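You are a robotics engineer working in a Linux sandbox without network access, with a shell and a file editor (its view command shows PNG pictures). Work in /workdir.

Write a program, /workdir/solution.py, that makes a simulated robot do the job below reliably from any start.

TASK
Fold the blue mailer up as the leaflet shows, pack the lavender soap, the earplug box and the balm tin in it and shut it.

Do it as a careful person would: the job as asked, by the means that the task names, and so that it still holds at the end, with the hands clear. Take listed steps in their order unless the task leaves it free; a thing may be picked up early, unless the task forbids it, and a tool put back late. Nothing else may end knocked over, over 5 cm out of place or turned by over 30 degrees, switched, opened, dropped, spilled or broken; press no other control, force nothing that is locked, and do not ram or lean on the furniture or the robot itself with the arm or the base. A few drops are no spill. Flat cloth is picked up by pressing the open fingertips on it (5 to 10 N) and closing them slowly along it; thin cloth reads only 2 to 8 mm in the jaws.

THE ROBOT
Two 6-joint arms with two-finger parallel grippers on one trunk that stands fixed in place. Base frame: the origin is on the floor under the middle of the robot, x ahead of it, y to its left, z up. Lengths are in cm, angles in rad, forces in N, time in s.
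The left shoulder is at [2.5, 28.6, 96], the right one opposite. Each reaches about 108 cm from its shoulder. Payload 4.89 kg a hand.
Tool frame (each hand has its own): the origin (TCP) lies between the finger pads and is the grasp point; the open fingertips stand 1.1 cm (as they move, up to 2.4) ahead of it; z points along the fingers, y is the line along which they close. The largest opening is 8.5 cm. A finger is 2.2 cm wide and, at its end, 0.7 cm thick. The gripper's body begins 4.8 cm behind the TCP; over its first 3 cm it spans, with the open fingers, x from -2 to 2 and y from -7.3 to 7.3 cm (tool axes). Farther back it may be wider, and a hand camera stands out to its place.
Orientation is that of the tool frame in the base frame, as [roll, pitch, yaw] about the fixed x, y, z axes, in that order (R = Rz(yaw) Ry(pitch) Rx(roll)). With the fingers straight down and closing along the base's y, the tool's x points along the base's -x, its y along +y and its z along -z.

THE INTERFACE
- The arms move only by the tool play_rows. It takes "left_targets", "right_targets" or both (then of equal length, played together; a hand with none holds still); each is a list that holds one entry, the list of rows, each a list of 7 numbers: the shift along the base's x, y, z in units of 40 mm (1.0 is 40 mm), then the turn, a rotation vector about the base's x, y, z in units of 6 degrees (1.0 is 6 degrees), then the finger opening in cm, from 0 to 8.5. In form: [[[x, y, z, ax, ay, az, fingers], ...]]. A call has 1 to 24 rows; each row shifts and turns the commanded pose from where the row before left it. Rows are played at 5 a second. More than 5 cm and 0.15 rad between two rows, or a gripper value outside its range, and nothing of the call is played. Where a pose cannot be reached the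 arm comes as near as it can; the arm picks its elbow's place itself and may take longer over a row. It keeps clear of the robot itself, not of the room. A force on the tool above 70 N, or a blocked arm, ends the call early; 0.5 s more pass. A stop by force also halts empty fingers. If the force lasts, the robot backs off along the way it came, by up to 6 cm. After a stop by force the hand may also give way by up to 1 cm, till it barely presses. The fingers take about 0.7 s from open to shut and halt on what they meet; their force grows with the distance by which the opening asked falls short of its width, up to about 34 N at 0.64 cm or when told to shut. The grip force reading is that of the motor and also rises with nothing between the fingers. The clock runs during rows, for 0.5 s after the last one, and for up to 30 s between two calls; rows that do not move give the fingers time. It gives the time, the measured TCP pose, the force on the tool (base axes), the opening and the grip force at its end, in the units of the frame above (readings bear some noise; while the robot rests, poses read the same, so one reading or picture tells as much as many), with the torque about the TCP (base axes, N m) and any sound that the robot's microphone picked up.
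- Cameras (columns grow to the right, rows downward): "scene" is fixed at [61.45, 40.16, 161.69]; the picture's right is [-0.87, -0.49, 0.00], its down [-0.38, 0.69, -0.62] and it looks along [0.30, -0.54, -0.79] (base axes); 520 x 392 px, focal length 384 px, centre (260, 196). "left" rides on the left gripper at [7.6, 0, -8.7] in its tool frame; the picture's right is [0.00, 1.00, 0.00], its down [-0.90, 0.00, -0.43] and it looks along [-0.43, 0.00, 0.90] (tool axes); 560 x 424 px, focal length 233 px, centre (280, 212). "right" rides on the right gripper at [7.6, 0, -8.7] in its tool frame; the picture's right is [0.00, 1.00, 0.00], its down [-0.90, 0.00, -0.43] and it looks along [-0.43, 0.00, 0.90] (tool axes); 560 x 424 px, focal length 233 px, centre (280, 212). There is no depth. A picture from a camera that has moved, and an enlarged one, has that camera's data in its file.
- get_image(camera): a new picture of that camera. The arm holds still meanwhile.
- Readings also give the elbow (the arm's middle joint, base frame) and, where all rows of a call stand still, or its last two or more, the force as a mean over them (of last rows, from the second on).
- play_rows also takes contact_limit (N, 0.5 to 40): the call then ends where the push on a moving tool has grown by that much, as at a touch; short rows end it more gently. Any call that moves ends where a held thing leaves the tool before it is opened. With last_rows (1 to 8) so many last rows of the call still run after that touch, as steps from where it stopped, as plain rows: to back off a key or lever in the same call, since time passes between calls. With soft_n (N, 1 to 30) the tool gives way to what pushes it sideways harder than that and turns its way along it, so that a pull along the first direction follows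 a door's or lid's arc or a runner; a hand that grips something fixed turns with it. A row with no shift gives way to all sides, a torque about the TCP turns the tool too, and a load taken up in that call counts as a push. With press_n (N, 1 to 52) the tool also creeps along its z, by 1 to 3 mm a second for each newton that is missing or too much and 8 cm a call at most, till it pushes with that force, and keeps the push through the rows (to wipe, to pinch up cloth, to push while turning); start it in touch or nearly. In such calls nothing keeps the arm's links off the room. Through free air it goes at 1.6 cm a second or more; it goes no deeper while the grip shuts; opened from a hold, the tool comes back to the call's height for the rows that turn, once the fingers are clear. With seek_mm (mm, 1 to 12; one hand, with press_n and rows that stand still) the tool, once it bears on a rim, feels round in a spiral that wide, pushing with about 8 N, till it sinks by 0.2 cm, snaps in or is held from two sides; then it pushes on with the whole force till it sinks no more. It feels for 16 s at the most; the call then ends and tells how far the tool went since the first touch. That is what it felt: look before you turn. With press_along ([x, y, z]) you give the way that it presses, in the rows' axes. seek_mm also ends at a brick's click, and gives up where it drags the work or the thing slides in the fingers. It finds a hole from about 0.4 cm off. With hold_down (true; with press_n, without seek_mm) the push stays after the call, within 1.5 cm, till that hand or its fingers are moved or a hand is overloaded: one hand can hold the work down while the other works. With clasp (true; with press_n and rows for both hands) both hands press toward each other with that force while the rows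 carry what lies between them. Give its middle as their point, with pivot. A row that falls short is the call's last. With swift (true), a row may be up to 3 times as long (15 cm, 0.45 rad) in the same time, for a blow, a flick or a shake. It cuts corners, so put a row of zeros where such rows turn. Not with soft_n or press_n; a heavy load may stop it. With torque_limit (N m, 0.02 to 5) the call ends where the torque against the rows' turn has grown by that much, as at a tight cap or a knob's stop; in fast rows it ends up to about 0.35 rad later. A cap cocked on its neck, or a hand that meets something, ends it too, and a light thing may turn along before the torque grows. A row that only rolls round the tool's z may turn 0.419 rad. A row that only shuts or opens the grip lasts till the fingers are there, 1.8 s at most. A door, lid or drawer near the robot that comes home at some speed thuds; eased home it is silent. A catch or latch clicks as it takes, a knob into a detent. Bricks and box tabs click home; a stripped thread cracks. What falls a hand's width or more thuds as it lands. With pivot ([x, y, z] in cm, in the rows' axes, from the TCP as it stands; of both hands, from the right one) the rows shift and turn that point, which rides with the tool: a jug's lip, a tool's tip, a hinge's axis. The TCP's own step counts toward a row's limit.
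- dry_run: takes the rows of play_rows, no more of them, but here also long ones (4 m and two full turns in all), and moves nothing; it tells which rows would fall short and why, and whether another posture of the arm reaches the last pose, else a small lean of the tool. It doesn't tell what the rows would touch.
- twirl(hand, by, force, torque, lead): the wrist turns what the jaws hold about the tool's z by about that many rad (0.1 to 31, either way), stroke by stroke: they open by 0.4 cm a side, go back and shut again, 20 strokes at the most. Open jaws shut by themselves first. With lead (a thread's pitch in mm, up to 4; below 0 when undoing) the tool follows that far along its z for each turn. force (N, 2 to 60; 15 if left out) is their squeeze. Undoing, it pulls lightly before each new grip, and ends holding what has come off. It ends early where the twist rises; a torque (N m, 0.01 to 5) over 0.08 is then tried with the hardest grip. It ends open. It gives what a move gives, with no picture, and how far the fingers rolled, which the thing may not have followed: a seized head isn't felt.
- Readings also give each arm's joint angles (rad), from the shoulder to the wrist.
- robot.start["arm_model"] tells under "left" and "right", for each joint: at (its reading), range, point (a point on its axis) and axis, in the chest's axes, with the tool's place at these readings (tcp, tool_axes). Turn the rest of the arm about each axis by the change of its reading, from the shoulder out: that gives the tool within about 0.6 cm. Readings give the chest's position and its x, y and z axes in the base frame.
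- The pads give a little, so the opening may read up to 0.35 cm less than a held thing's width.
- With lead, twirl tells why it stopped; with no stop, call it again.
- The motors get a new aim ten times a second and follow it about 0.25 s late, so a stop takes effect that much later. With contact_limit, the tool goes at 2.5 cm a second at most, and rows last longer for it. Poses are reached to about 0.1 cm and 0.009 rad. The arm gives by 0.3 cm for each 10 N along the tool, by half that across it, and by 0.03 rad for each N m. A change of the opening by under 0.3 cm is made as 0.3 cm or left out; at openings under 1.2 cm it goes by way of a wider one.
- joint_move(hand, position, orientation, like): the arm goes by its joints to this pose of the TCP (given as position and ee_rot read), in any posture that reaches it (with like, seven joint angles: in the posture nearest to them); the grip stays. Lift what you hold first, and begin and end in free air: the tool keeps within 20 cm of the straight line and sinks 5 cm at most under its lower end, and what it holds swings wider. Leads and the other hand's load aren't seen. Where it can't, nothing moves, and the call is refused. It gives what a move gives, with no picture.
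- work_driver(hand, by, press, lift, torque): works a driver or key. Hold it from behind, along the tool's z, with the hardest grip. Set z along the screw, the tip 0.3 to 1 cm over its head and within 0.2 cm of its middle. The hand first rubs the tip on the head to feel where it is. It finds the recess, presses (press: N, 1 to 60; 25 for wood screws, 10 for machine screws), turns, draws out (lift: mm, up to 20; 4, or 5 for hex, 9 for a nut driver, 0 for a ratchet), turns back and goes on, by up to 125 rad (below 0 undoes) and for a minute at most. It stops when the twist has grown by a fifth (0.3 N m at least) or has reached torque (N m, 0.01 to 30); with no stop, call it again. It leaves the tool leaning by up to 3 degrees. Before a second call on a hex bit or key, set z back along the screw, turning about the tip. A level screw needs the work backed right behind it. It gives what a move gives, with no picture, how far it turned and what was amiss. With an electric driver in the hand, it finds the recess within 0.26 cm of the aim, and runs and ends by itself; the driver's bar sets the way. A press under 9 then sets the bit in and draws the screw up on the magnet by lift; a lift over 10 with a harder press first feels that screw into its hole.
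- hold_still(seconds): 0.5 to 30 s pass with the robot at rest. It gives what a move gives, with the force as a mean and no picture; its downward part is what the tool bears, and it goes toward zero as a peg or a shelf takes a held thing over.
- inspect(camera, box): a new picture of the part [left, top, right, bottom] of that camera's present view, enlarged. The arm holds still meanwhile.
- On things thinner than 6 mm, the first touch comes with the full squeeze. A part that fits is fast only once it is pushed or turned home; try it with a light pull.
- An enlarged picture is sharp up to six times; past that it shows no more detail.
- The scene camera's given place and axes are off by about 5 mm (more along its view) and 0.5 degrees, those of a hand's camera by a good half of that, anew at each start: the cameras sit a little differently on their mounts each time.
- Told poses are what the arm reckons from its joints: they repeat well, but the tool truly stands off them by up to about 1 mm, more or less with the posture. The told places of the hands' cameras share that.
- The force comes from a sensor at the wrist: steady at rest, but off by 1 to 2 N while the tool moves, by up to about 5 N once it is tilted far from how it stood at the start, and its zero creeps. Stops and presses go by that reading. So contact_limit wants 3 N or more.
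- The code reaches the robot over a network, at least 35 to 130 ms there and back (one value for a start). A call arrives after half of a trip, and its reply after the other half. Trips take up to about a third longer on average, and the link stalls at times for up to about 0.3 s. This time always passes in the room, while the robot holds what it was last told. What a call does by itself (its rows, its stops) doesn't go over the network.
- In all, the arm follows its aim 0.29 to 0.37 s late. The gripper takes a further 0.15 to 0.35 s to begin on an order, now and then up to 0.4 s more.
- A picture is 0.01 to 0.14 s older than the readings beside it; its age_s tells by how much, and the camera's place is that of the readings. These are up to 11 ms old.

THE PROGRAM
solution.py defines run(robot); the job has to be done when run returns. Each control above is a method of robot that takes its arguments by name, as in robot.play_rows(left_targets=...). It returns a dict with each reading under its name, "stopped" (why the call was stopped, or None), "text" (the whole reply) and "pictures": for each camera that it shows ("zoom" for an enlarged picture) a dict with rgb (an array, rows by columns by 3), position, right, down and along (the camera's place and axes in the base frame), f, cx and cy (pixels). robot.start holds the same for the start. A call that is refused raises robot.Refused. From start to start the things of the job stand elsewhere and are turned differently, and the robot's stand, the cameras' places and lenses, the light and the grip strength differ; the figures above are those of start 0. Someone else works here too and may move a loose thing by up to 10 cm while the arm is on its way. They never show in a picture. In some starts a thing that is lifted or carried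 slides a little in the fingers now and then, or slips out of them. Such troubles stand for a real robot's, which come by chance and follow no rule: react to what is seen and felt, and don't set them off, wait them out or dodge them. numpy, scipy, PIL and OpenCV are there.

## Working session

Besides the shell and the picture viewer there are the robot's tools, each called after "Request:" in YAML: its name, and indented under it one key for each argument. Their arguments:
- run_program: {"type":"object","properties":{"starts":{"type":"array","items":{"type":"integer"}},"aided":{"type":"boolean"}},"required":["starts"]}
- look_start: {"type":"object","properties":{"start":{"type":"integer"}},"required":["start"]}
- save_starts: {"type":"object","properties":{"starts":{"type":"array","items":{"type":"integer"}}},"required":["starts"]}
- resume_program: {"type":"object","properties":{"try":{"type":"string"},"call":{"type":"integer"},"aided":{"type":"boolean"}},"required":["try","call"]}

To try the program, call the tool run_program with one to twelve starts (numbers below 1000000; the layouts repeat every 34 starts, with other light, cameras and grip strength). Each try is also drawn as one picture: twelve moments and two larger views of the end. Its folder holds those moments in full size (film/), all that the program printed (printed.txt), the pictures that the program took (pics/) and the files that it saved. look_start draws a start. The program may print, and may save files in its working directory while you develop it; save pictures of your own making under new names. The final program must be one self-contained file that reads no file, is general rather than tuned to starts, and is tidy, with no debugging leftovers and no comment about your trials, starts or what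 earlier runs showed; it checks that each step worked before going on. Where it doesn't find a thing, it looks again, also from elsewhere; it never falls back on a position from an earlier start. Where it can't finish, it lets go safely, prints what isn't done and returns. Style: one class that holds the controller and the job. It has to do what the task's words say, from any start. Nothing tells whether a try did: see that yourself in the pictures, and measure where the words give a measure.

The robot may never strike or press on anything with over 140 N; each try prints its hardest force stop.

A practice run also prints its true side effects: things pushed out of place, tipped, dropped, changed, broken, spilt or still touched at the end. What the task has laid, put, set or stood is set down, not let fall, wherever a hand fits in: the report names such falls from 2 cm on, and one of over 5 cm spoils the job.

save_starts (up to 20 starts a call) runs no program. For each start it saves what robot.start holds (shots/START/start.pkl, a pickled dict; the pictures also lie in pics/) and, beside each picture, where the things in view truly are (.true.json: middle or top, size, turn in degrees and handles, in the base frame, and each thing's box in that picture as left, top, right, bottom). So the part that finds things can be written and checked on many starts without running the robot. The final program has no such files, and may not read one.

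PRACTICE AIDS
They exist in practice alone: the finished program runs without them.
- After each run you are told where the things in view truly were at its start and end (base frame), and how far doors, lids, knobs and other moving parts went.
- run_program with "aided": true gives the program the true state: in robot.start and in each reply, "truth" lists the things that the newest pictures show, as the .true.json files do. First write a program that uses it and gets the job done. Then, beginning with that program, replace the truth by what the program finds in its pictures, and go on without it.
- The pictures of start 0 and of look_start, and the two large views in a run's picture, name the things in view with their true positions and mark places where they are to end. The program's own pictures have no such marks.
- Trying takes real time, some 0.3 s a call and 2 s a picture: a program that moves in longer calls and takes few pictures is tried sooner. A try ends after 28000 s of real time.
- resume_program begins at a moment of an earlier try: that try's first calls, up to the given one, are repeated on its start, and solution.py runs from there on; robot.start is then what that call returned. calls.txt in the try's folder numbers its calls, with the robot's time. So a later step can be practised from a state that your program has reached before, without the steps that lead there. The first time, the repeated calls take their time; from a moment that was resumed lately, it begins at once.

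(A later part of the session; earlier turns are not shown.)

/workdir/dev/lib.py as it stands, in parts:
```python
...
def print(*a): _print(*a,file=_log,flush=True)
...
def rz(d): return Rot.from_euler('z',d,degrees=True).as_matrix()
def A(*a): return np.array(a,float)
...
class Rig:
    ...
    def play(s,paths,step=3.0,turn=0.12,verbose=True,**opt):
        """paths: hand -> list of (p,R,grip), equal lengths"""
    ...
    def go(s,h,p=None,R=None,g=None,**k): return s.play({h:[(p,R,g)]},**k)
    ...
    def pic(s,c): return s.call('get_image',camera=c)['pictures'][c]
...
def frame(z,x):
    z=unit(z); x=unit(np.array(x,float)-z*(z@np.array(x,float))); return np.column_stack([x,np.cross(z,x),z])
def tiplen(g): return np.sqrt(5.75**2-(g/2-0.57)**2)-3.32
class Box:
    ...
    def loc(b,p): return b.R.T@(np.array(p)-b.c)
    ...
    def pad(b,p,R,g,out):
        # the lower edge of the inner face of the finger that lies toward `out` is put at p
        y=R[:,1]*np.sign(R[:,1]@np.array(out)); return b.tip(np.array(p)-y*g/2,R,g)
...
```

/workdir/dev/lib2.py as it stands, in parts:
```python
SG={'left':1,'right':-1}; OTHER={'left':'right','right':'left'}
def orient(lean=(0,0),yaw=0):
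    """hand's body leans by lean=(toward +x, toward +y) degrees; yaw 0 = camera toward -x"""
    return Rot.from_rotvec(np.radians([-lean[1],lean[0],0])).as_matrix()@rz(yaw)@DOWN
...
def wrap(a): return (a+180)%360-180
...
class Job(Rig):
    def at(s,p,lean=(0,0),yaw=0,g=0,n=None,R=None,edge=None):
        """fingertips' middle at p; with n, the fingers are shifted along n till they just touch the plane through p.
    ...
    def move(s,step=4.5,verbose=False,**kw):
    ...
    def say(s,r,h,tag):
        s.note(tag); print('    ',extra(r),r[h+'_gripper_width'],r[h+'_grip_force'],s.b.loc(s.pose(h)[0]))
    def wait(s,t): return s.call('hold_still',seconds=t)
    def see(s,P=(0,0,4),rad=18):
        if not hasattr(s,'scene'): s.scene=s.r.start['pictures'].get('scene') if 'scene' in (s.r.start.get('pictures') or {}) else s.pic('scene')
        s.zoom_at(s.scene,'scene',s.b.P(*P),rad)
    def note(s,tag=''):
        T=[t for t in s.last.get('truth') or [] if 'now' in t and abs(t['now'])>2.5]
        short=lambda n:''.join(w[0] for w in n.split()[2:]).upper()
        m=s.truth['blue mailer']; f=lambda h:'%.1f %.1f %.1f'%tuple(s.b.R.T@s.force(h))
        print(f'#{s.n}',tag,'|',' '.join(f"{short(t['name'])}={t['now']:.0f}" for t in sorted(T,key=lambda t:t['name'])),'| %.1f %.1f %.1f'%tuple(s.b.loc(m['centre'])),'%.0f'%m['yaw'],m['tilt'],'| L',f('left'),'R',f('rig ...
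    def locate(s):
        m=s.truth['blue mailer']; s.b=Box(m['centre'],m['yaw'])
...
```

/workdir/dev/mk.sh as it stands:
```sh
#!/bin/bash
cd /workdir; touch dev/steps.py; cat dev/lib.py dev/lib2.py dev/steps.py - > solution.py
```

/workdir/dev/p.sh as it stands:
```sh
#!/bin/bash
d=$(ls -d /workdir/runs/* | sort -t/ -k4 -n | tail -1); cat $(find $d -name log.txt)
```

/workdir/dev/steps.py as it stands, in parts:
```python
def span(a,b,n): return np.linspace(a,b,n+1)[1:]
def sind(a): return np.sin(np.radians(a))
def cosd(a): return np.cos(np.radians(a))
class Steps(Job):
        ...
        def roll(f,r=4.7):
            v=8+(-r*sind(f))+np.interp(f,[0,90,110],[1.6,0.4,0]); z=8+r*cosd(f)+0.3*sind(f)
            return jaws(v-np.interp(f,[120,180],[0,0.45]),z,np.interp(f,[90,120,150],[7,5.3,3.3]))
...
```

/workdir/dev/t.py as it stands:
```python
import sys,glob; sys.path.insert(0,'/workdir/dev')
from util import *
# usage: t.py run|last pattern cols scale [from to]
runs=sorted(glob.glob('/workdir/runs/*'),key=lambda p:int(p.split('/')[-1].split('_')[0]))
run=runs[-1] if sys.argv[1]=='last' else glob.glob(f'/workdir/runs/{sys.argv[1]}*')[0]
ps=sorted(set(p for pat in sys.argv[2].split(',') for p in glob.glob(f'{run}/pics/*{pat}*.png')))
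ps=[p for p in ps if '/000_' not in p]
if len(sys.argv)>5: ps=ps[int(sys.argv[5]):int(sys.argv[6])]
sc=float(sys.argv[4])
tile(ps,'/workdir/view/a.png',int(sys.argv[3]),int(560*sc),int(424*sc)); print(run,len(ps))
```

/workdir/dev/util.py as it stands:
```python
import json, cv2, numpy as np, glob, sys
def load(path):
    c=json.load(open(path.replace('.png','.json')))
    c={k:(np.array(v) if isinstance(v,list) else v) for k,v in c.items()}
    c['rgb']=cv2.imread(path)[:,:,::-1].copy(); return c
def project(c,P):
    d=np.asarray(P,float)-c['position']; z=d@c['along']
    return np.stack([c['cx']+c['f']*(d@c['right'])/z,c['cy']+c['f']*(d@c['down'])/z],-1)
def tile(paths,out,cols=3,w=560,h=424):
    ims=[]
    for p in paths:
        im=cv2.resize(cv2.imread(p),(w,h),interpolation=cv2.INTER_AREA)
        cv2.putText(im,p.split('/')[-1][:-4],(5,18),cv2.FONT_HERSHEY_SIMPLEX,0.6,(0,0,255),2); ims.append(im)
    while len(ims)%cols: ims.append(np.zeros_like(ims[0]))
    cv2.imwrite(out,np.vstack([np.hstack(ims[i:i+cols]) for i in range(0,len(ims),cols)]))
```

```bash
cd /workdir && dev/p.sh
```

```text
#1 t=174.9 right p [ 60.05 -12.7   76.95] err [-0.17 -0.06 -0.92] rot 0.3 F [ 0.9 -0.5  0.4] w 0.29 28.2  
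#1 eased | BW=88 FW=91 LIW=3 LOW=86 LWT=4 RBE=90 RFE=90 | -0.2 -0.1 0.3 -90 0 | L -1.1 0.6 -0.1 R 0.9 -0.5 0.4
#2 60 | FW=91 LBE=99 LFE=100 LIW=13 LOW=90 LWT=43 RBE=91 RFE=90 | -0.2 -0.1 0.4 -90 0 | L 0.0 2.3 1.0 R 0.6 -1.4 -0.2
#3 90 | FW=91 LBE=99 LFE=100 LIW=12 LOW=90 LWT=76 RBE=91 RFE=91 | -0.2 -0.1 0.2 -90 0 | L -0.7 0.4 2.0 R 0.9 -0.9 0.0
#4 120 | FW=91 LBE=97 LFE=100 LIW=28 LOW=89 LWT=91 RBE=90 RFE=90 | -0.2 -0.1 0.2 -90 0 | L -0.5 0.6 2.1 R 0.7 -0.0 0.2
#5 150 | FW=91 LBE=91 LFE=93 LIW=50 LOW=90 LWT=99 RBE=90 RFE=90 | -0.2 -0.1 0.2 -89 1 | L -0.9 0.0 1.7 R 0.6 0.9 0.0
#6 (3, 3.3) | BW=88 FW=91 LBE=91 LFE=93 LIW=55 LOW=90 LWT=99 RBE=90 RFE=90 | -0.2 0.0 0.2 -89 0 | L -1.2 0.4 1.7 R 0.4 0.6 0.0
      3.36 0.7 [-1.15  6.77  5.29]
#7 (2, 3.0) | BW=88 FW=91 LBE=91 LFE=93 LIW=62 LOW=90 LWT=99 RBE=91 RFE=91 | -0.2 -0.1 0.2 -89 0 | L -0.3 0.5 4.1 R 1.0 -0.1 0.3
      3.0 1.5 [-1.21  6.96  4.34]
#8 (1.6, 2.5) | BW=88 FW=91 LBE=92 LFE=93 LIW=70 LOW=90 LWT=93 RBE=91 RFE=91 | -0.2 -0.1 0.2 -89 0 | L -0.7 -1.3 9.6 R 0.9 0.3 -0.1
      2.71 8.4 [-1.2   7.05  4.31]
#9 (1.6, 2.0) | BW=88 FW=90 LBE=91 LFE=91 LIW=81 LOW=90 LWT=86 RBE=90 RFE=90 | -0.2 -0.1 0.2 -89 0 | L -1.6 -2.8 9.0 R 0.9 0.8 0.1
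      2.35 13.4 [-1.18  7.32  4.34]
#10 (1.6, 1.5) | BW=88 FW=90 LBE=90 LFE=89 LIW=92 LOW=89 LWT=79 RBE=90 RFE=90 | -0.2 0.0 0.2 -89 0 | L -0.5 -3.3 8.0 R 0.9 1.4 -0.1
      1.97 15.9 [-1.18  7.54  4.33]
#11 (1.6, 1.0) | BW=87 FW=90 LBE=90 LFE=90 LIW=109 LOW=90 LWT=69 RBE=90 RFE=90 | -0.2 -0.1 0.2 -89 0 | L -0.6 0.7 9.8 R 1.1 -0.4 -0.1
      1.08 8.0 [-1.19  7.9   4.33]
#12 (1.6, 0.3) | BW=87 FW=90 LBE=90 LFE=90 LIW=110 LOW=90 LWT=70 RBE=92 RFE=92 | -0.2 -0.2 0.2 -89 0 | L -0.2 3.6 10.1 R 0.8 -1.7 -0.1
      0.91 19.9 [-1.16  7.78  4.32]
#15 swapped | BW=87 FW=90 LBE=90 LFE=90 LIW=109 LOW=90 LWT=71 RFE=92 | -0.2 -0.2 0.1 -89 0 | L -0.1 3.2 8.9 R -0.0 -0.3 -0.7
#17 hooked | BW=87 FW=90 LBE=90 LFE=90 LIW=108 LOW=90 LWT=72 RFE=92 | 0.0 0.0 0.1 -89 0 | L -1.6 3.0 11.4 R -0.7 -1.1 -0.3
#18 15 | BW=87 FW=90 LBE=90 LFE=90 LIW=107 LOW=90 LWT=73 RFE=92 ROW=9 | 0.1 -0.1 0.2 -89 1 | L 0.1 2.1 9.2 R -1.0 -0.8 -1.7
#19 50 | BW=87 FW=90 LBE=90 LFE=90 LIW=106 LOW=90 LWT=74 RFE=92 ROW=43 | 0.3 -0.2 0.4 -88 2 | L 1.2 0.5 6.3 R -2.5 -1.7 -2.8
#20 92 | FW=90 LBE=90 LFE=90 LIW=106 LOW=90 LWT=74 RBE=92 RFE=92 ROW=90 | 0.2 -0.1 0.2 -88 0 | L 2.0 -0.1 7.1 R -1.5 -2.0 -1.6
#21 opened | BW=87 FW=89 LBE=90 LFE=90 LIW=105 LOW=90 LWT=75 RIW=3 RWT=4 | 0.1 -0.1 0.2 -89 0 | L -0.8 0.7 9.1 R 0.5 0.1 0.2
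#22 60 | FW=89 LBE=90 LFE=90 LIW=105 LOW=90 LWT=75 RFE=92 RIW=14 ROW=90 RWT=42 | 0.1 -0.1 0.2 -89 0 | L 0.0 0.5 6.8 R 1.0 -1.7 0.9
#23 90 | LBE=90 LFE=90 LIW=105 LOW=90 LWT=76 RBE=92 RFE=92 RIW=12 ROW=90 RWT=75 | 0.1 -0.1 0.1 -89 0 | L -0.8 0.6 6.8 R 0.9 -1.2 2.0
#24 120 | FW=89 LBE=90 LFE=90 LIW=105 LOW=90 LWT=76 RBE=92 RFE=92 RIW=16 ROW=90 RWT=99 | 0.1 -0.1 0.2 -89 0 | L 0.1 1.1 8.6 R 0.8 -0.2 2.4
#25 150 | FW=89 LBE=90 LFE=90 LIW=104 LOW=90 LWT=76 RBE=91 RFE=92 RIW=48 ROW=90 RWT=99 | 0.1 -0.1 0.2 -89 0 | L -0.2 0.3 8.2 R -0.3 1.1 1.4
   gap 1.4
#26 (3, 3.3) | FW=89 LBE=90 LFE=90 LIW=104 LOW=90 LWT=76 RBE=91 RFE=92 RIW=53 ROW=90 RWT=98 | 0.1 -0.1 0.2 -89 0 | L 0.3 -0.0 7.5 R 0.9 0.8 2.1
      3.41 1.1 [-1.11 -6.87  5.53]
   gap 1.4
#27 (2, 3.0) | FW=89 LBE=90 LFE=90 LIW=104 LOW=90 LWT=76 RBE=92 RFE=92 RIW=61 ROW=90 RWT=99 | 0.1 -0.1 0.2 -89 0 | L 1.2 -0.2 5.7 R 0.6 -2.5 3.9
      2.95 2.3 [-1.16 -7.02  4.53]
#28 (1.6, 2.5) | FW=89 LBE=90 LFE=90 LIW=104 LOW=90 LWT=76 RBE=92 RFE=92 RIW=67 ROW=90 RWT=95 | 0.1 -0.1 0.1 -89 0 | L -0.1 0.6 6.9 R -0.7 -1.0 7.2
      2.76 6.6 [-1.17 -7.19  4.39]
#29 (1.6, 2.0) | FW=89 LBE=90 LFE=90 LIW=104 LOW=90 LWT=76 RBE=90 RFE=91 RIW=80 ROW=89 RWT=87 | 0.1 -0.1 0.1 -89 0 | L 0.0 0.5 6.8 R -2.6 -0.5 9.2
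      2.35 11.6 [-1.14 -7.42  4.41]
#30 (1.6, 1.5) | FW=89 LBE=90 LFE=90 LIW=104 LOW=90 LWT=76 RBE=90 RFE=89 RIW=94 ROW=89 RWT=77 | 0.1 -0.1 0.1 -89 0 | L 0.3 -0.2 6.9 R -0.9 1.4 7.2
      1.87 16.4 [-1.16 -7.67  4.43]
#31 (1.6, 1.0) | FW=89 LBE=90 LFE=90 LIW=103 LOW=90 LWT=77 RBE=90 RFE=90 RIW=109 ROW=90 RWT=71 | 0.1 -0.1 0.1 -89 0 | L -0.6 0.8 4.8 R -1.7 -3.9 8.0
      0.91 10.9 [-1.18 -8.05  4.42]
#32 (1.6, 0.3) | FW=89 LBE=90 LFE=90 LIW=103 LOW=90 LWT=77 RBE=90 RFE=90 RIW=109 ROW=90 RWT=72 | 0.1 -0.0 0.1 -89 0 | L -0.4 3.4 6.1 R -1.0 -8.6 8.4
      0.91 23.4 [-1.16 -7.96  4.41]
```

```bash
cd /workdir && cat > /tmp/main.py <<'EOF'
@guard
def run(robot):
    s=Steps(robot); s.locate(); s.grip['right']=0.3; s.grip['left']=0.3
    for W in ('right','left'):
        for g in (1.25,0.3,1.25,1.6,0.3):
            r=s.play({W:[(None,None,g)]*4},verbose=False); s.say(r,W,(W,g))
    for W in ('right','left'):
        r=s.play({W:[(None,None,1.25)]*4},verbose=False)
        for i in range(3):
            r=s.go(W,s.cmd[W][0]+A(0,0,-0.4),step=0.3,verbose=False); s.say(r,W,'down')
        r=s.go(W,s.cmd[W][0]+A(0,0,2),step=0.5,verbose=False); s.say(r,W,'up')
    s.move(**{W:[s.at((-1,8*SG[W],3),(-5,0),0,3)]*3+[s.at((-1,8*SG[W],12),(-5,0),0,3),s.at((-5,20*SG[W],14),(-10,20*SG[W]),0,0)] for W in SG}); s.note('free'); s.see(); s.pic('left'); s.pic('right')
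EOF
dev/mk.sh < /tmp/main.py; tail -3 runs/026*/calls.txt | cut -c1-120
```

```text
101 229.8 s play_rows
102 231.8 s play_rows
103 231.9 s inspect
```

Request:
resume_program:
  try: "026_start20"
  call: 102
  aided: true

```text
start 20: the program ran to its end; ended at 268 s after 25 calls; force stops 0; side effects: none; picture: runs/027_start20/film.png
truly, at the start (base frame, cm): blue mailer middle [73.8, -1.8, 74.1], turned -88.0 degrees; lavender soap middle [71.4, 28.8, 75.8], turned -73.0 degrees; blue mailer inside top [74.2, -1.8, 74.3], turned -88.0 degrees; earplug box middle [79.9, 31.3, 75.7], turned -73.0 degrees; balm tin middle [69.3, -37.4, 75.7], turned -158.0 degrees; blue mailer right front ear middle [65.3, -12.3, 74.1], turned to -0.0 degrees (shut 90.0, open 0.0); blue mailer left inner wall middle [73.3, 18.6, 74.2], turned to -0.0 degrees (shut 90.0, open 0.0); blue mailer front wall middle [64.9, -2.1, 74.1], turned to 0.0 degrees (shut 90.0, open 0.0); long cork mat middle [75.5, 29.9, 74.4], turned 17.0 degrees; blue mailer right wall top middle [74.3, -18.2, 74.1], turned to 0.0 degrees (shut 90.0, open 0.0); blue mailer left front ear middle [64.7, 8.2, 74.1], turned to -0.0 degrees (shut 90.0, open 0.0); blue mailer right inner wall middle [74.4, -22.3, 74.1], turned to 0.0 degrees (shut 90.0, open 0.0); blue mailer left wall top middle [73.4, 14.5, 74.2], turned to 0.0 degrees (shut 90.0, open 0.0); blue mailer right outer wall middle [74.2, -14.0, 74.1], turned to -0.0 degrees (shut 90.0, open 0.0); small cork mat middle [69.3, -37.4, 74.4], turned -68.0 degrees; blue mailer left outer wall middle [73.5, 10.4, 74.2], turned to 0.0 degrees (shut 90.0, open 0.0)
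truly, at the end (base frame, cm): blue mailer middle [60.6, -4.6, 74.1], turned -89.0 degrees; lavender soap middle [71.4, 28.8, 75.8], turned -73.0 degrees; blue mailer inside top [61.0, -4.6, 74.3], turned -89.0 degrees; earplug box middle [79.9, 31.3, 75.7], turned -73.0 degrees; balm tin middle [69.3, -37.4, 75.7], turned -158.0 degrees; blue mailer left lid wing middle [65.7, 5.5, 86.7], turned to 0.0 degrees (shut 90.0, open 0.0); blue mailer right lid wing middle [66.0, -14.6, 86.7], turned to 0.0 degrees (shut 90.0, open 0.0); blue mailer left wall top middle [60.5, 3.4, 81.9], turned to 87.2 degrees (shut 90.0, open 0.0); blue mailer right wall top middle [60.8, -12.6, 81.9], turned to 81.1 degrees (shut 90.0, open 0.0); blue mailer left front ear middle [57.6, 3.3, 77.9], turned to 90.0 degrees (shut 90.0, open 0.0); blue mailer right front ear middle [57.9, -12.7, 77.9], turned to 90.0 degrees (shut 90.0, open 0.0); blue mailer left outer wall middle [60.5, 3.7, 78.0], turned to 89.7 degrees (shut 90.0, open 0.0); blue mailer right outer wall middle [60.8, -13.0, 78.0], turned to 89.7 degrees (shut 90.0, open 0.0); blue mailer left inner wall middle [60.5, 3.0, 78.1], turned to 92.3 degrees (shut 90.0, open 0.0); blue mailer right inner wall middle [60.8, -12.3, 78.2], turned to 98.3 degrees (shut 90.0, open 0.0); blue mailer left back ear middle [63.4, 3.4, 77.9], turned to 90.0 degrees (shut 90.0, open 0.0)
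truly, parts that move: blue mailer right front ear turns from 90 (shut) to 0 (open) degrees: -0 at the start, -0 to 91.8 on the way, 90 at the end; blue mailer left inner wall turns from 90 (shut) to 0 (open) degrees: -0 at the start, -0 to 109.8 on the way, 92.3 at the end; blue mailer front wall turns from 90 (shut) to 0 (open) degrees: 0 at the start, 0 to 91.6 on the way, 89.4 at the end; blue mailer right wall top turns from 90 (shut) to 0 (open) degrees: 0 at the start, 0 to 99.2 on the way, 81.1 at the end; blue mailer left front ear turns from 90 (shut) to 0 (open) degrees: -0 at the start, -0 to 100.1 on the way, 90 at the end; blue mailer right inner wall turns from 90 (shut) to 0 (open) degrees: 0 at the start, 0 to 109 on the way, 98.3 at the end; blue mailer left wall top turns from 90 (shut) to 0 (open) degrees: 0 at the start, 0 to 99.1 on the way, 87.2 at the end; blue mailer right outer wall turns from 90 (shut) to 0 (open) degrees: -0 at the start, -0.2 to 90.4 on the way, 89.7 at the end
```

```bash
cd /workdir && dev/p.sh; python3 dev/t.py last zoom,left,right 3 0.9
```

```text
#1 ('right', 1.25) | BW=87 FW=89 LBE=90 LFE=90 LIW=103 LOW=90 LWT=77 RBE=90 RFE=90 RIW=101 ROW=90 RWT=79 | 0.0 0.0 0.2 -89 0 | L 1.1 2.6 4.5 R 0.6 -2.6 1.3
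      1.27 1.1 [-1.3  -7.79  4.11]
#2 ('right', 0.3) | BW=87 FW=89 LBE=90 LFE=90 LIW=103 LOW=90 LWT=77 RBE=90 RFE=90 RIW=100 ROW=90 RWT=80 | 0.0 0.1 0.2 -89 0 | L -1.4 5.0 6.8 R -0.9 -6.6 1.3
     heard: click 0.91 22.9 [-1.29 -7.92  4.08]
#3 ('right', 1.25) | BW=87 FW=89 LBE=90 LFE=90 LIW=103 LOW=90 LWT=78 RBE=90 RFE=90 RIW=100 ROW=90 RWT=80 | 0.0 0.0 0.2 -89 0 | L -0.6 3.3 5.5 R -0.2 -2.2 -0.7
      1.27 1.1 [-1.22 -7.76  4.09]
#4 ('right', 1.6) | BW=88 FW=89 LBE=90 LFE=90 LIW=102 LOW=90 LWT=78 RBE=90 RFE=90 RIW=100 ROW=90 RWT=80 | 0.0 0.0 0.1 -89 0 | L 0.3 1.3 4.8 R 0.2 0.5 -0.2
      1.56 0.0 [-1.23 -7.73  4.12]
#5 ('right', 0.3) | BW=88 FW=89 LBE=90 LFE=90 LIW=102 LOW=90 LWT=78 RBE=90 RFE=90 RIW=100 ROW=90 RWT=80 | 0.0 0.0 0.2 -89 0 | L -0.0 3.5 6.2 R 0.6 -6.4 0.3
      0.96 23.1 [-1.24 -7.9   4.08]
#6 ('left', 1.25) | BW=88 FW=89 LBE=90 LFE=90 LIW=101 LOW=90 LWT=78 RBE=90 RFE=90 RIW=100 ROW=90 RWT=80 | 0.0 0.2 0.2 -89 0 | L -0.6 2.3 -0.3 R 0.6 -2.3 0.1
      1.27 1.6 [-1.1   7.99  3.89]
#7 ('left', 0.3) | BW=88 FW=89 LBE=90 LFE=90 LIW=101 LOW=90 LWT=79 RBE=90 RFE=90 RIW=100 ROW=90 RWT=80 | 0.0 0.1 0.2 -89 0 | L -1.0 6.5 1.2 R 0.3 -4.7 0.3
      0.96 23.6 [-1.07  8.06  3.92]
#8 ('left', 1.25) | BW=88 FW=89 LBE=90 LFE=90 LIW=100 LOW=90 LWT=80 RBE=90 RFE=90 RIW=100 ROW=90 RWT=80 | 0.0 0.2 0.2 -89 0 | L -0.4 3.5 0.5 R 0.7 -3.4 -0.3
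      1.27 1.9 [-1.07  7.94  3.87]
#9 ('left', 1.6) | BW=88 FW=89 LBE=90 LFE=90 LIW=100 LOW=90 LWT=80 RBE=90 RFE=90 RIW=100 ROW=90 RWT=80 | 0.0 0.3 0.2 -89 0 | L 0.0 1.1 -1.2 R 0.5 -1.1 0.0
      1.61 0.5 [-1.09  7.91  3.92]
#10 ('left', 0.3) | BW=88 FW=89 LBE=90 LFE=90 LIW=100 LOW=90 LWT=80 RBE=90 RFE=90 RIW=100 ROW=90 RWT=80 | 0.0 0.1 0.2 -89 0 | L 0.2 6.0 0.1 R 0.4 -5.7 0.2
     heard: click 0.96 24.4 [-1.05  8.05  3.88]
#12 down | BW=89 FW=89 LBE=90 LFE=90 LIW=100 LOW=90 LWT=80 RBE=90 RFE=90 RIW=99 ROW=90 RWT=81 | 0.0 0.0 0.1 -89 0 | L -0.6 3.6 -0.3 R 0.9 -4.8 2.5
      1.32 1.7 [-1.18 -7.79  3.79]
#13 down | BW=89 FW=89 LBE=90 LFE=90 LIW=100 LOW=90 LWT=80 RBE=90 RFE=90 RIW=99 ROW=90 RWT=81 | 0.0 0.0 0.1 -89 0 | L -0.6 3.2 -0.1 R 0.5 -3.8 2.3
      1.27 1.9 [-1.22 -7.83  3.48]
#14 down | BW=89 FW=89 LBE=90 LFE=90 LIW=100 LOW=90 LWT=80 RBE=90 RFE=90 RIW=99 ROW=90 RWT=81 | 0.0 0.0 0.2 -89 0 | L -0.2 3.3 -0.5 R -1.5 -4.9 9.2
      1.32 2.4 [-1.19 -7.79  3.37]
#15 up | BW=89 FW=89 LBE=90 LFE=90 LIW=99 LOW=90 LWT=81 RBE=90 RFE=90 RIW=98 ROW=90 RWT=81 | 0.1 -0.1 0.4 -89 1 | L -0.1 3.3 1.2 R 0.7 -3.5 -3.6
      1.27 2.4 [-1.25 -7.84  4.81]
#17 down | BW=89 FW=89 LBE=90 LFE=90 LIW=98 LOW=90 LWT=81 RBE=90 RFE=90 RIW=98 ROW=90 RWT=81 | 0.0 0.0 0.4 -89 2 | L -0.4 1.7 1.0 R 0.8 -0.7 -1.2
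      1.25 0.7 [-1.09  7.9   3.55]
#18 down | BW=89 FW=89 LBE=90 LFE=90 LIW=98 LOW=90 LWT=81 RBE=90 RFE=90 RIW=98 ROW=90 RWT=81 | 0.0 0.0 0.4 -89 2 | L -1.3 1.4 4.8 R 0.8 -1.0 -1.5
      1.25 0.2 [-1.07  7.91  3.38]
#19 down | BW=89 FW=89 LBE=90 LFE=90 LIW=92 LOW=90 LWT=87 RBE=90 RFE=90 RIW=98 ROW=90 RWT=81 | 0.0 0.0 0.4 -89 2 | L -3.1 2.3 11.9 R 0.7 -1.2 -1.7
      1.27 0.8 [-1.06  7.86  3.3 ]
#20 up | BW=89 FW=89 LBE=90 LFE=90 LIW=92 LOW=90 LWT=87 RBE=90 RFE=90 RIW=98 ROW=90 RWT=81 | -0.1 0.2 0.9 -89 5 | L -0.6 1.6 -1.6 R 0.8 -1.6 -0.3
      1.27 0.9 [-1.09  7.94  4.67]
#21 free | LBE=90 LFE=90 LIW=92 LOW=90 LWT=87 RBE=90 RFE=90 RIW=98 ROW=90 RWT=81 | 0.2 0.3 0.1 -89 0 | L -0.7 -0.1 0.8 R 0.3 0.5 -1.1
/workdir/runs/027_start20 3
```

View /workdir/view/a.png

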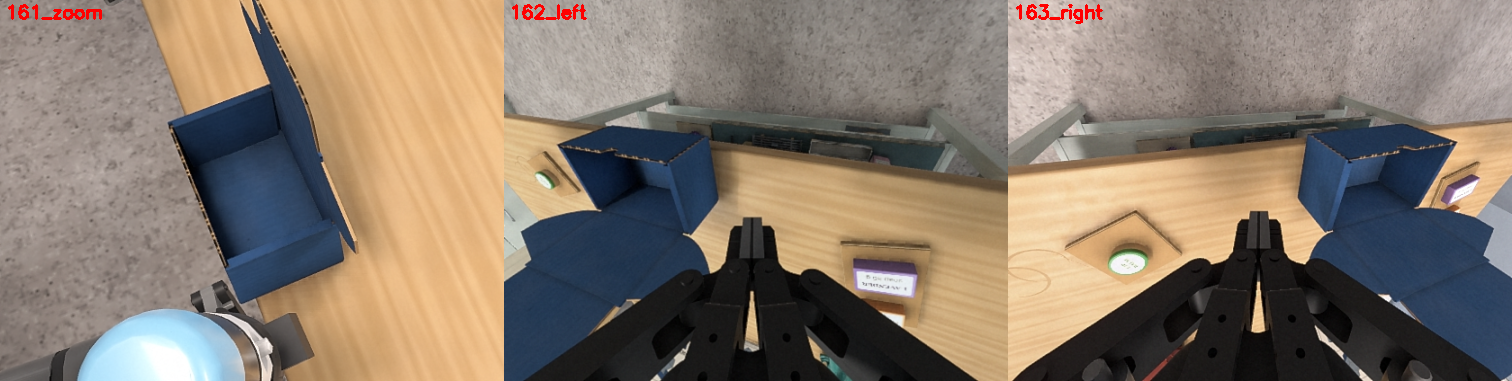

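```bash
cd /workdir
python3 - <<'EOF'
import json
T=json.load(open('/workdir/shots/20/pics/000_scene.true.json')) if False else None
import glob
f=glob.glob('/workdir/shots/20/**/*scene*.true.json',recursive=True)[0]
T=json.load(open(f))
for t in (T if isinstance(T,list) else T.get('things',T)):
    if any(k in t['name'] for k in('inside','soap','earplug','tin','mat')): print(t)
EOF
cat >> dev/steps.py <<'EOF'
    def lock(s,W):
        jaws=lambda z,g:s.jaws(W,8.45-max(g,0.9),z,g)
        for i in range(3):
            r=s.move(**{W:[jaws(1.6,1.3)]*3+[jaws(0.4,1.3)]},step=0.4); heard='click' in r['text']; s.say(r,W,'seated')
            r=s.move(**{W:[jaws(0.4,0.3)]*4}); s.say(r,W,'pinched')
            if heard or 'click' in r['text']: return
    def carry(s,goal,yaw):
        two=lambda z,g:{h:[s.at((-1,8*SG[h],z),(-8,0),0,g)] for h in SG}
        s.move(**two(12,3)); s.move(**two(4,3),step=2); s.move(**{h:w*4 for h,w in two(4,0).items()}); s.note('both')
        s.move(**two(4.5,0),step=1); s.b=Box(goal,yaw); s.move(**two(4.5,0),step=1.5); s.move(**two(3.9,0),step=0.5); s.note('carried')
        s.move(**{h:w*4 for h,w in two(3.9,3).items()}); s.move(**two(12,3))
        s.move(**{h:[s.at((-6,24*SG[h],16),(0,0),0,3)] for h in SG}); s.note('free')
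    def pack(s,W,name,floor):
        t=s.truth[name]; L,w,hh=sorted(t['size'],reverse=True); c=np.array(t['centre']); print(name,t['size'],t['yaw'],c)
        yaw=wrap(2*t['yaw'])/2 if L>w+0.3 else 0
        R=rz(yaw)@orient((-10,0)); lean=lambda p,g:(np.array(p)-R[:,2]*tiplen(w),R,g)
        grip=c+A(0,0,-0.1)
        s.move(**{W:[lean(grip+A(0,0,14),w+2.4),lean(grip+A(0,0,3),w+2.4)]}); s.move(**{W:[lean(grip,w+2.4)]},step=1)
        r=s.move(**{W:[lean(grip,w-0.5)]*5}); s.say(r,W,'gripped')
        s.move(**{W:[lean(grip+A(0,0,12),w-0.5)]},step=3)
        at=lambda z,g,v=0,u=0.3:(s.at((u,v,z),(-10,0),0,w)[:2]+(g,))
        z=floor+hh/2-0.1
        s.move(**{W:[at(13,w-0.5,SG[W]*18,-3),at(13,w-0.5,0,-1),at(9.5,w-0.5),at(z+1,w-0.5)]},step=3); s.note('over')
        r=s.move(**{W:[at(z-0.3,w-0.5)]},step=0.3,contact_limit=4); s.say(r,W,'down')
        r=s.play({W:[(None,None,w+0.7)]*4},verbose=False); s.say(r,W,'let go')
        s.move(**{W:[at(9.5,w+0.7),at(13,w+0.7,0,-1),at(14,w+0.7,SG[W]*22,-5)]},step=3); s.note('out'); print('  ',s.b.loc(s.truth[name]['centre']),s.truth[name]['yaw'])
        return floor+hh
    def wall_grip(s,H,out,g): return s.at(A(-1.8,SG[H]*8,6)+out*A(-sind(35),0,cosd(35)),(-35,0),0,g)
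    def take_wall(s,H):
        s.move(**{H:[s.at((-8,SG[H]*16,16),(-30,0),0,3),s.wall_grip(H,6,3),s.wall_grip(H,0,3)]},step=3)
        r=s.move(**{H:[s.wall_grip(H,0,0)]*4+[s.at((-1.8,SG[H]*8,5.75),(-35,0),0,0)]}); s.say(r,H,'wall held')
    def leave_wall(s,H):
        s.move(**{H:[s.wall_grip(H,0,3)]*4+[s.wall_grip(H,6,3),s.at((-8,SG[H]*20,16),(-20,SG[H]*20),0,0)]},step=3); s.note('left wall')
    def flap(s,W,top=125):
        k=SG[W]
        def grip(f,g,out=0):
            e=A(-sind(f),0,cosd(f)); v=A(0,k,0); z=-(cosd(60)*e+sind(60)*v)
            return s.at(A(5.2,0,17.85)+4*e+4*v-out*z,R=frame(z,e),g=g)
        s.move(**{W:[s.at((0,k*22,26),(0,k*40),60*k,4),grip(0,4,6),grip(0,4)]},step=3); s.note('round flap')
        r=s.move(**{W:[grip(0,0)]*5}); s.say(r,W,'flap held')
        for a,b in [(0,30),(30,80),(80,top)]:
            s.move(**{W:[grip(f,0) for f in span(a,b,7)]}); s.note(b)
        s.wait(3); s.see((0,0,12),16)
        s.move(**{W:[grip(f,0) for f in span(top,78,7)]}); s.move(**{W:[grip(78,3)]*4+[grip(78,3,7)]},step=3); s.note('flap free')
    def wing(s,W,top=160):
        k=SG[W]; out=A(0,k,0); inward=A(-1,0,0)
        def push(e,r=5.2):
            n=sind(e)*out-cosd(e)*inward
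            return s.at(A(5.15,k*7.3,13.2)+r*(cosd(e)*out+sind(e)*inward)+0.15*n,(0,k*63),n=n)
        away=lambda u,v:s.at((u,k*v,13.5),(0,k*63))
        s.move(**{W:[away(0,19),away(8.5,17),push(-15)]})
        for a,b in [(-15,30),(30,90),(90,top)]:
            s.move(**{W:[push(e) for e in span(a,b,6)]},step=1.5); s.note(b)
        s.wait(3)
        s.move(**{W:[push(e) for e in span(top,80,6)]+[away(-1,16)]},step=2); s.note('wing free')
    def steady(s,H,z,out=0): return s.b.pad((-1,SG[H]*(8.15+out),z),orient((0,SG[H]*54)),2.5,(0,-SG[H],0))
    def shut(s,W):
        H=OTHER[W]; k=SG[W]
        s.move(**{H:[s.steady(H,10.5,6),s.steady(H,9.2)]},step=3); s.move(**{H:[s.steady(H,7.4)]},step=0.4); s.note('steadied')
        def vee(l,a,lean,f=None,lift=0):
            """the back finger bears on the lid at a from its hinge; with f the front finger holds the flap at that angle"""
            e=A(-sind(l),0,cosd(l)); T=A(5.15,0,7.9)+a*e+(0.15+lift)*A(cosd(l),0,sind(l)); R=orient((lean,0),-90*k); g=8.5
            if f:
                n=A(cosd(l+f),0,sind(l+f)); d=A(-cosd(lean),0,sind(lean))
                g=min(8.5,(0.15-(T-A(5.15,0,7.9)-9.95*e)@n)/(d@n))
            return s.b.pad(T,R,g,(1,0,0))
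        s.move(**{W:[s.at((0,k*20,25),(0,k*20),-45*k,8.5),vee(-5,17,15),vee(-8,7.5,15)]}); s.note('behind lid')
        for way in [[(0,7.5,15),(10,7.3,12),(20,7,8)],[(28,6.6,3),(35,6.2,-2)],[(35,6,-6,100)]*3+[(36,5.8,-10,110)]*2+[(38,5.6,-12,119)]*3,[(44,5.6,-12,119),(50,5.6,-10,119),(55,5.6,-8,119)]]:
            r=s.move(**{W:[vee(*a) for a in way]},step=1); s.say(r,W,way[-1]); 
        s.see((0,0,8),14)
        r=s.move(**{W:[vee(56,5.6,-3,108)]*2+[vee(57,5.6,0)]*3}); s.say(r,W,'flap in')
        for way in [[(65,6,0),(75,6.5,0)],[(83,7,0),(88,7.5,0)],[(91,7.5,0)],[(93,7.5,0)]]:
            r=s.move(**{W:[vee(*a) for a in way]},step=0.7); s.say(r,W,way[-1])
        s.wait(5)
        s.move(**{W:[vee(90,7.5,0,None,6)]},step=1); s.note('off'); s.move(**{H:[s.steady(H,9.2),s.steady(H,12,6)],W:[vee(90,7.5,0,None,12)]}); s.wait(5); s.note('end')
EOF
cat > /tmp/main.py <<'EOF'
@guard
def run(robot):
    s=Steps(robot); s.locate(); s.grip['right']=0; s.grip['left']=0
    s.carry((65,-4.5),-90); s.locate()
    z=s.pack('left','lavender soap',0.3); z=s.pack('left','earplug box',z); z=s.pack('right','balm tin',z); s.see(); s.locate()
    s.take_wall('left'); s.flap('right'); s.wing('right'); s.see((0,0,8))
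    s.take_wall('right'); s.leave_wall('left'); s.wing('left'); s.leave_wall('right'); s.see((0,0,8)); s.locate()
    s.shut('left'); s.see()
EOF
dev/mk.sh < /tmp/main.py; cat dev/fake.py; tail -5 runs/027*/calls.txt
```

```text
{'name': 'lavender soap', 'centre': [71.4, 28.8, 75.8], 'size': [7.0, 4.8, 1.8], 'yaw': -73.0, 'tilt': 0, 'foot_top_z': [74.9, 76.7], 'box': [179, 113, 205, 136]}
{'name': 'blue mailer inside', 'top': [74.2, -1.8, 74.3], 'size': [12.2, 7.6], 'yaw': -88.0}
{'name': 'earplug box', 'centre': [79.9, 31.3, 75.7], 'size': [5.6, 3.6, 1.7], 'yaw': -73.0, 'tilt': 0, 'foot_top_z': [74.9, 76.6], 'box': [205, 103, 224, 120]}
{'name': 'balm tin', 'centre': [69.3, -37.4, 75.7], 'size': [4.3, 4.2, 1.7], 'yaw': -158.0, 'tilt': 0, 'foot_top_z': [74.9, 76.6], 'box': [266, 310, 285, 330]}
{'name': 'long cork mat', 'centre': [75.5, 29.9, 74.4], 'size': [18.0, 10.0, 0.9], 'yaw': 17.0, 'tilt': 0, 'foot_top_z': [74.0, 74.9], 'box': [172, 99, 234, 145]}
{'name': 'small cork mat', 'centre': [69.3, -37.4, 74.4], 'size': [9.0, 10.0, 0.9], 'yaw': -68.0, 'tilt': 0, 'foot_top_z': [74.0, 74.9], 'box': [247, 294, 303, 352]}
"""runs solution.py against a robot that only follows the rows (reach and clearance checks)"""
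import sys,pickle,json,numpy as np,os
from scipy.spatial.transform import Rotation as Rot
os.chdir('/tmp'); sys.path.insert(0,'/workdir')
import solution as S
class Fake:
    class Refused(Exception): pass
    def __init__(f,c,yaw):
        f.start=pickle.load(open('/workdir/shots/20/start.pkl','rb')); f.s=dict(f.start); f.s['text']=''; f.s['stopped']=None
        f.s['truth']=f.start['truth']=[dict(name='blue mailer',centre=[*c,74.1],yaw=yaw,tilt=0)]
    def play_rows(f,**k):
        for h in('left','right'):
            for r in k.get(h+'_targets',[[]])[0]:
                f.s[h+'_position']=np.array(f.s[h+'_position'])+4*np.array(r[:3])
                f.s[h+'_ee_rot']=(Rot.from_rotvec(np.radians(6*np.array(r[3:6])))*Rot.from_euler('xyz',f.s[h+'_ee_rot'])).as_euler('xyz'); f.s[h+'_gripper_width']=r[6]
        return dict(f.s)
    def hold_still(f,**k): return dict(f.s)
    def inspect(f,**k): return dict(f.s,pictures=dict(zoom=None))
    def get_image(f,camera): return dict(f.s,pictures=f.start['pictures'])
a=[float(x) for x in sys.argv[1:]] or [64,-4.5,-90]
S.run(Fake(a[:2],a[2]))
print(''.join(l for l in open('/tmp/log.txt') if not l.startswith('#')) or 'ok')
123 267.2 s play_rows
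124 267.3 s get_image
125 267.4 s inspect
126 267.5 s get_image
127 267.6 s get_image
```

```bash
cd /workdir && python3 - <<'EOF'
t=open('dev/fake.py').read()
t=t.replace("yaw=yaw,tilt=0)]","yaw=yaw,tilt=0)]+[t for t in ITEMS if 'mailer' not in t['name']]").replace("class Fake:","import glob\nITEMS=json.load(open(glob.glob('/workdir/shots/20/**/*scene*.true.json',recursive=True)[0]))\nITEMS=ITEMS if isinstance(ITEMS,list) else ITEMS['things']\nclass Fake:")
open('dev/fake.py','w').write(t)
EOF
python3 dev/fake.py 65 -4.5 -90 | grep -v '^     '
```

```text
lavender soap [7.0, 4.8, 1.8] -73.0 [71.4 28.8 75.8]
   [ 6.4 33.3  1.8] -73.0
earplug box [5.6, 3.6, 1.7] -73.0 [79.9 31.3 75.7]
   [14.9 35.8  1.7] -73.0
balm tin [4.3, 4.2, 1.7] -158.0 [ 69.3 -37.4  75.7]
   [  4.3 -32.9   1.7] -158.0
```

Request:
resume_program:
  try: "027_start20"
  call: 123
  aided: true

```text
start 20: the program ran to its end; ended at 361 s after 42 calls; force stops 0; side effects: post flap is still touched; post left side is still touched; post left inner is still touched; picture: runs/028_start20/film.png
truly, at the start (base frame, cm): blue mailer middle [73.8, -1.8, 74.1], turned -88.0 degrees; lavender soap middle [71.4, 28.8, 75.8], turned -73.0 degrees; blue mailer inside top [74.2, -1.8, 74.3], turned -88.0 degrees; earplug box middle [79.9, 31.3, 75.7], turned -73.0 degrees; balm tin middle [69.3, -37.4, 75.7], turned -158.0 degrees; blue mailer right front ear middle [65.3, -12.3, 74.1], turned to -0.0 degrees (shut 90.0, open 0.0); blue mailer left inner wall middle [73.3, 18.6, 74.2], turned to -0.0 degrees (shut 90.0, open 0.0); blue mailer front wall middle [64.9, -2.1, 74.1], turned to 0.0 degrees (shut 90.0, open 0.0); long cork mat middle [75.5, 29.9, 74.4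], turned 17.0 degrees; blue mailer right wall top middle [74.3, -18.2, 74.1], turned to 0.0 degrees (shut 90.0, open 0.0); blue mailer left front ear middle [64.7, 8.2, 74.1], turned to -0.0 degrees (shut 90.0, open 0.0); blue mailer right inner wall middle [74.4, -22.3, 74.1], turned to 0.0 degrees (shut 90.0, open 0.0); blue mailer left wall top middle [73.4, 14.5, 74.2], turned to 0.0 degrees (shut 90.0, open 0.0); blue mailer right outer wall middle [74.2, -14.0, 74.1], turned to -0.0 degrees (shut 90.0, open 0.0); small cork mat middle [69.3, -37.4, 74.4], turned -68.0 degrees; blue mailer left outer wall middle [73.5, 10.4, 74.2], turned to 0.0 degrees (shut 90.0, open 0.0)
truly, at the end (base frame, cm): blue mailer middle [65.1, -4.5, 74.2], turned -90.0 degrees; lavender soap middle [65.6, -4.5, 75.2], turned 0.0 degrees; blue mailer inside top [65.5, -4.5, 74.3], turned -90.0 degrees; earplug box middle [65.5, -4.4, 76.9], turned 0.0 degrees; balm tin middle [65.5, -4.7, 78.6], turned -156.0 degrees; blue mailer left wall top middle [65.1, 3.4, 81.9], turned to 87.5 degrees (shut 90.0, open 0.0); blue mailer left front ear middle [62.2, 3.5, 77.9], turned to 89.5 degrees (shut 90.0, open 0.0); blue mailer left inner wall middle [65.1, 3.1, 78.1], turned to 92.8 degrees (shut 90.0, open 0.0); blue mailer left outer wall middle [65.1, 3.8, 78.0], turned to 90.0 degrees (shut 90.0, open 0.0); blue mailer tuck flap middle [66.6, -4.5, 91.4], turned to 94.7 degrees (shut 90.0, open 0.0); blue mailer left back ear middle [68.0, 3.5, 77.9], turned to 89.5 degrees (shut 90.0, open 0.0); blue mailer right lid wing middle [70.2, -14.6, 86.7], turned to 0.0 degrees (shut 90.0, open 0.0); blue mailer front wall middle [59.9, -4.6, 78.0], turned to 89.5 degrees (shut 90.0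, open 0.0); blue mailer lid middle [70.2, -4.5, 86.8], turned to 2.6 degrees (shut 90.0, open 0.0); blue mailer right wall top middle [65.1, -12.6, 81.9], turned to 81.6 degrees (shut 90.0, open 0.0); blue mailer left lid wing middle [70.2, 5.5, 86.7], turned to 0.0 degrees (shut 90.0, open 0.0)
truly, parts that move: blue mailer right front ear turns from 90 (shut) to 0 (open) degrees: -0 at the start, -0 to 90 on the way, 89.5 at the end; blue mailer left inner wall turns from 90 (shut) to 0 (open) degrees: -0 at the start, -0 to 103.3 on the way, 92.8 at the end; blue mailer front wall turns from 90 (shut) to 0 (open) degrees: 0 at the start, 0 to 89.5 on the way, 89.5 at the end; blue mailer right wall top turns from 90 (shut) to 0 (open) degrees: 0 at the start, 0 to 81.6 on the way, 81.6 at the end; blue mailer left front ear turns from 90 (shut) to 0 (open) degrees: -0 at the start, -0 to 90 on the way, 89.5 at the end; blue mailer right inner wall turns from 90 (shut) to 0 (open) degrees: 0 at the start, 0 to 108.6 on the way, 97.8 at the end; blue mailer left wall top turns from 90 (shut) to 0 (open) degrees: 0 at the start, 0 to 87.6 on the way, 87.5 at the end; blue mailer right outer wall turns from 90 (shut) to 0 (open) degrees: -0 at the start, -0 to 90.3 on the way, 89.7 at the end
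```

```bash
cd /workdir && dev/p.sh; python3 dev/t.py last zoom 3 0.8
```

```text
#3 both | FW=89 LBE=90 LFE=90 LIW=93 LOW=90 LWT=88 RBE=90 RFE=90 RIW=99 ROW=90 RWT=82 | 0.0 0.0 0.2 -89 0 | L -0.9 0.1 0.8 R 0.3 0.6 -0.2
#6 carried | FW=89 LBE=90 LFE=90 LIW=93 LOW=90 LWT=88 RBE=90 RFE=90 RIW=99 ROW=90 RWT=82 | 0.0 0.0 0.1 -90 0 | L -0.7 -0.3 2.1 R -0.6 0.0 2.2
#9 free | LFE=90 LIW=92 LOW=90 LWT=87 RFE=90 RIW=98 ROW=90 RWT=82 | 0.0 0.0 0.1 -90 0 | L -0.4 -0.2 -0.1 R 0.9 0.5 -0.3
lavender soap [7.0, 4.8, 1.8] -73.0 [71.4 28.8 75.8]
#12 gripped | LBE=90 LOW=90 RBE=90 RFE=90 RIW=98 ROW=90 RWT=82 | 0.0 0.0 0.1 -90 0 | L -0.9 0.4 0.5 R 0.5 0.6 -0.6
      4.8 19.0 [ 6.35 33.71  3.76]
#14 over | BW=90 FW=89 LBE=90 LFE=90 LIW=92 LOW=90 LWT=87 RBE=90 RFE=90 RIW=98 ROW=90 | 0.0 0.0 0.1 -90 0 | L -1.3 0.3 -0.2 R 0.7 1.0 -0.6
#15 down | BW=90 FW=89 LBE=90 LFE=90 LIW=92 LOW=90 LWT=87 RBE=90 RFE=90 RIW=98 ROW=90 | 0.0 0.0 0.1 -90 0 | L -0.5 0.6 -0.2 R 0.4 0.8 -0.5
      4.8 19.1 [-0.02 -0.01  3.15]
#16 let go | BW=90 FW=89 LBE=90 LFE=90 LIW=92 LOW=90 LWT=87 RBE=90 RFE=90 RIW=98 ROW=90 | 0.0 0.0 0.1 -90 0 | L -0.9 0.9 -0.4 R 0.7 0.4 -0.5
      5.52 0.1 [-0.02 -0.01  3.15]
#17 out | LBE=90 LFE=90 LIW=92 LOW=90 LWT=87 RFE=90 ROW=90 RWT=82 | 0.0 0.0 0.1 -90 0 | L -1.1 0.1 -1.3 R 0.7 0.5 -0.5
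   [0.5 0.  1.2] 0.0
earplug box [5.6, 3.6, 1.7] -73.0 [79.9 31.3 75.7]
#20 gripped | RBE=90 RFE=90 RIW=98 ROW=90 RWT=82 | 0.0 0.0 0.1 -90 0 | L -1.0 0.1 -0.4 R 0.7 0.7 -0.6
      3.55 15.2 [14.82 36.24  3.93]
#22 over | BW=90 FW=89 LBE=90 LFE=90 LIW=92 LOW=90 LWT=87 RIW=98 ROW=90 RWT=82 | 0.0 0.0 0.1 -90 0 | L -0.3 0.8 -0.2 R 0.3 0.3 -0.2
#23 down | BW=90 FW=89 LBE=90 LFE=90 LIW=92 LOW=90 LWT=87 RFE=90 RIW=98 ROW=90 RWT=82 | 0.0 0.0 0.1 -90 0 | L -0.9 -0.3 0.5 R 0.5 0.5 -0.4
      3.53 15.1 [-0.04  0.05  5.13]
#24 let go | BW=90 FW=89 LBE=90 LFE=90 LIW=92 LOW=90 LWT=87 RFE=90 RIW=98 ROW=90 RWT=82 | 0.0 0.0 0.1 -90 0 | L -0.7 -0.4 -0.5 R 0.5 0.7 -0.5
      4.27 0.1 [-0.04  0.05  5.13]
#25 out | LBE=90 LFE=90 LIW=92 LOW=90 LWT=87 RFE=90 ROW=90 RWT=82 | 0.0 0.0 0.1 -90 0 | L -0.5 -0.2 -0.3 R 0.2 0.6 -0.2
   [0.5 0.1 2.9] 0.0
balm tin [4.3, 4.2, 1.7] -158.0 [ 69.3 -37.4  75.7]
#28 gripped | LBE=90 LFE=90 LIW=92 LOW=90 LWT=87 ROW=90 | 0.0 0.0 0.1 -90 0 | L 0.0 -0.6 -0.2 R 0.5 -0.2 0.3
      4.25 18.9 [  3.8  -33.02   3.77]
#30 over | BW=90 FW=89 LIW=92 LOW=90 LWT=87 RBE=90 RFE=90 RIW=98 ROW=90 RWT=82 | 0.0 0.0 0.1 -90 0 | L -0.6 -0.4 -0.3 R 0.4 0.2 -0.3
#31 down | BW=90 FW=89 LIW=92 LOW=90 LWT=87 RBE=90 RFE=90 RIW=98 ROW=90 RWT=82 | 0.0 0.0 0.1 -90 0 | L -0.8 -0.1 -0.8 R 0.4 0.3 1.2
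      4.25 19.0 [-0.15 -0.19  6.64]
#32 let go | BW=90 FW=89 LIW=92 LOW=90 LWT=87 RBE=90 RFE=90 RIW=98 ROW=90 RWT=82 | 0.0 0.0 0.1 -90 0 | L -0.8 0.0 -0.1 R 0.3 0.2 0.3
      4.92 0.1 [-0.15 -0.19  6.64]
#33 out | LFE=90 LIW=92 LOW=90 LWT=87 RBE=90 RFE=90 RIW=98 ROW=90 RWT=82 | 0.0 0.0 0.1 -90 0 | L -0.6 -0.3 -0.5 R 0.6 -0.1 0.1
   [ 0.4 -0.2  4.6] -157.0
#37 wall held | BW=90 FW=89 LBE=90 LFE=90 LIW=93 LOW=90 LWT=87 RWT=82 | 0.0 0.0 0.2 -90 0 | L -2.2 0.3 3.3 R 0.3 0.3 -0.4
      0.96 33.0 [-3.19  7.98  7.86]
#38 round flap | BW=90 FW=90 LBE=90 LFE=90 LIW=93 LOW=90 LWT=87 | 0.0 0.0 0.2 -90 0 | L -1.3 0.3 3.6 R -1.0 -0.7 -1.5
#39 flap held | BW=90 FW=90 LBE=90 LFE=90 LIW=93 LOW=90 LWT=87 | 0.0 0.0 0.2 -90 0 | L -1.4 0.5 4.0 R -0.5 -1.3 -2.0
      0.29 27.4 [ 5.21 -6.03 22.99]
#40 30 | BW=90 FW=90 LBE=90 LFE=90 LIW=93 LOW=90 LWT=87 L=3 TF=26 | 0.1 0.0 0.2 -90 0 | L 1.1 -1.2 3.1 R -2.2 -1.2 -1.9
#41 80 | FW=90 LBE=90 LFE=90 LIW=93 LOW=90 LWT=88 RWT=82 TF=78 | 0.1 -0.1 0.2 -90 0 | L 1.4 -0.2 4.6 R -3.1 -1.6 1.4
ABORT STOP stopped in row 5 (right hand): the arm was blocked (forearm on something outside); the commanded pose is now the measured onethe right forearm leant on something, up to 61 N | stops so far: 1
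/workdir/runs/028_start20 1
```

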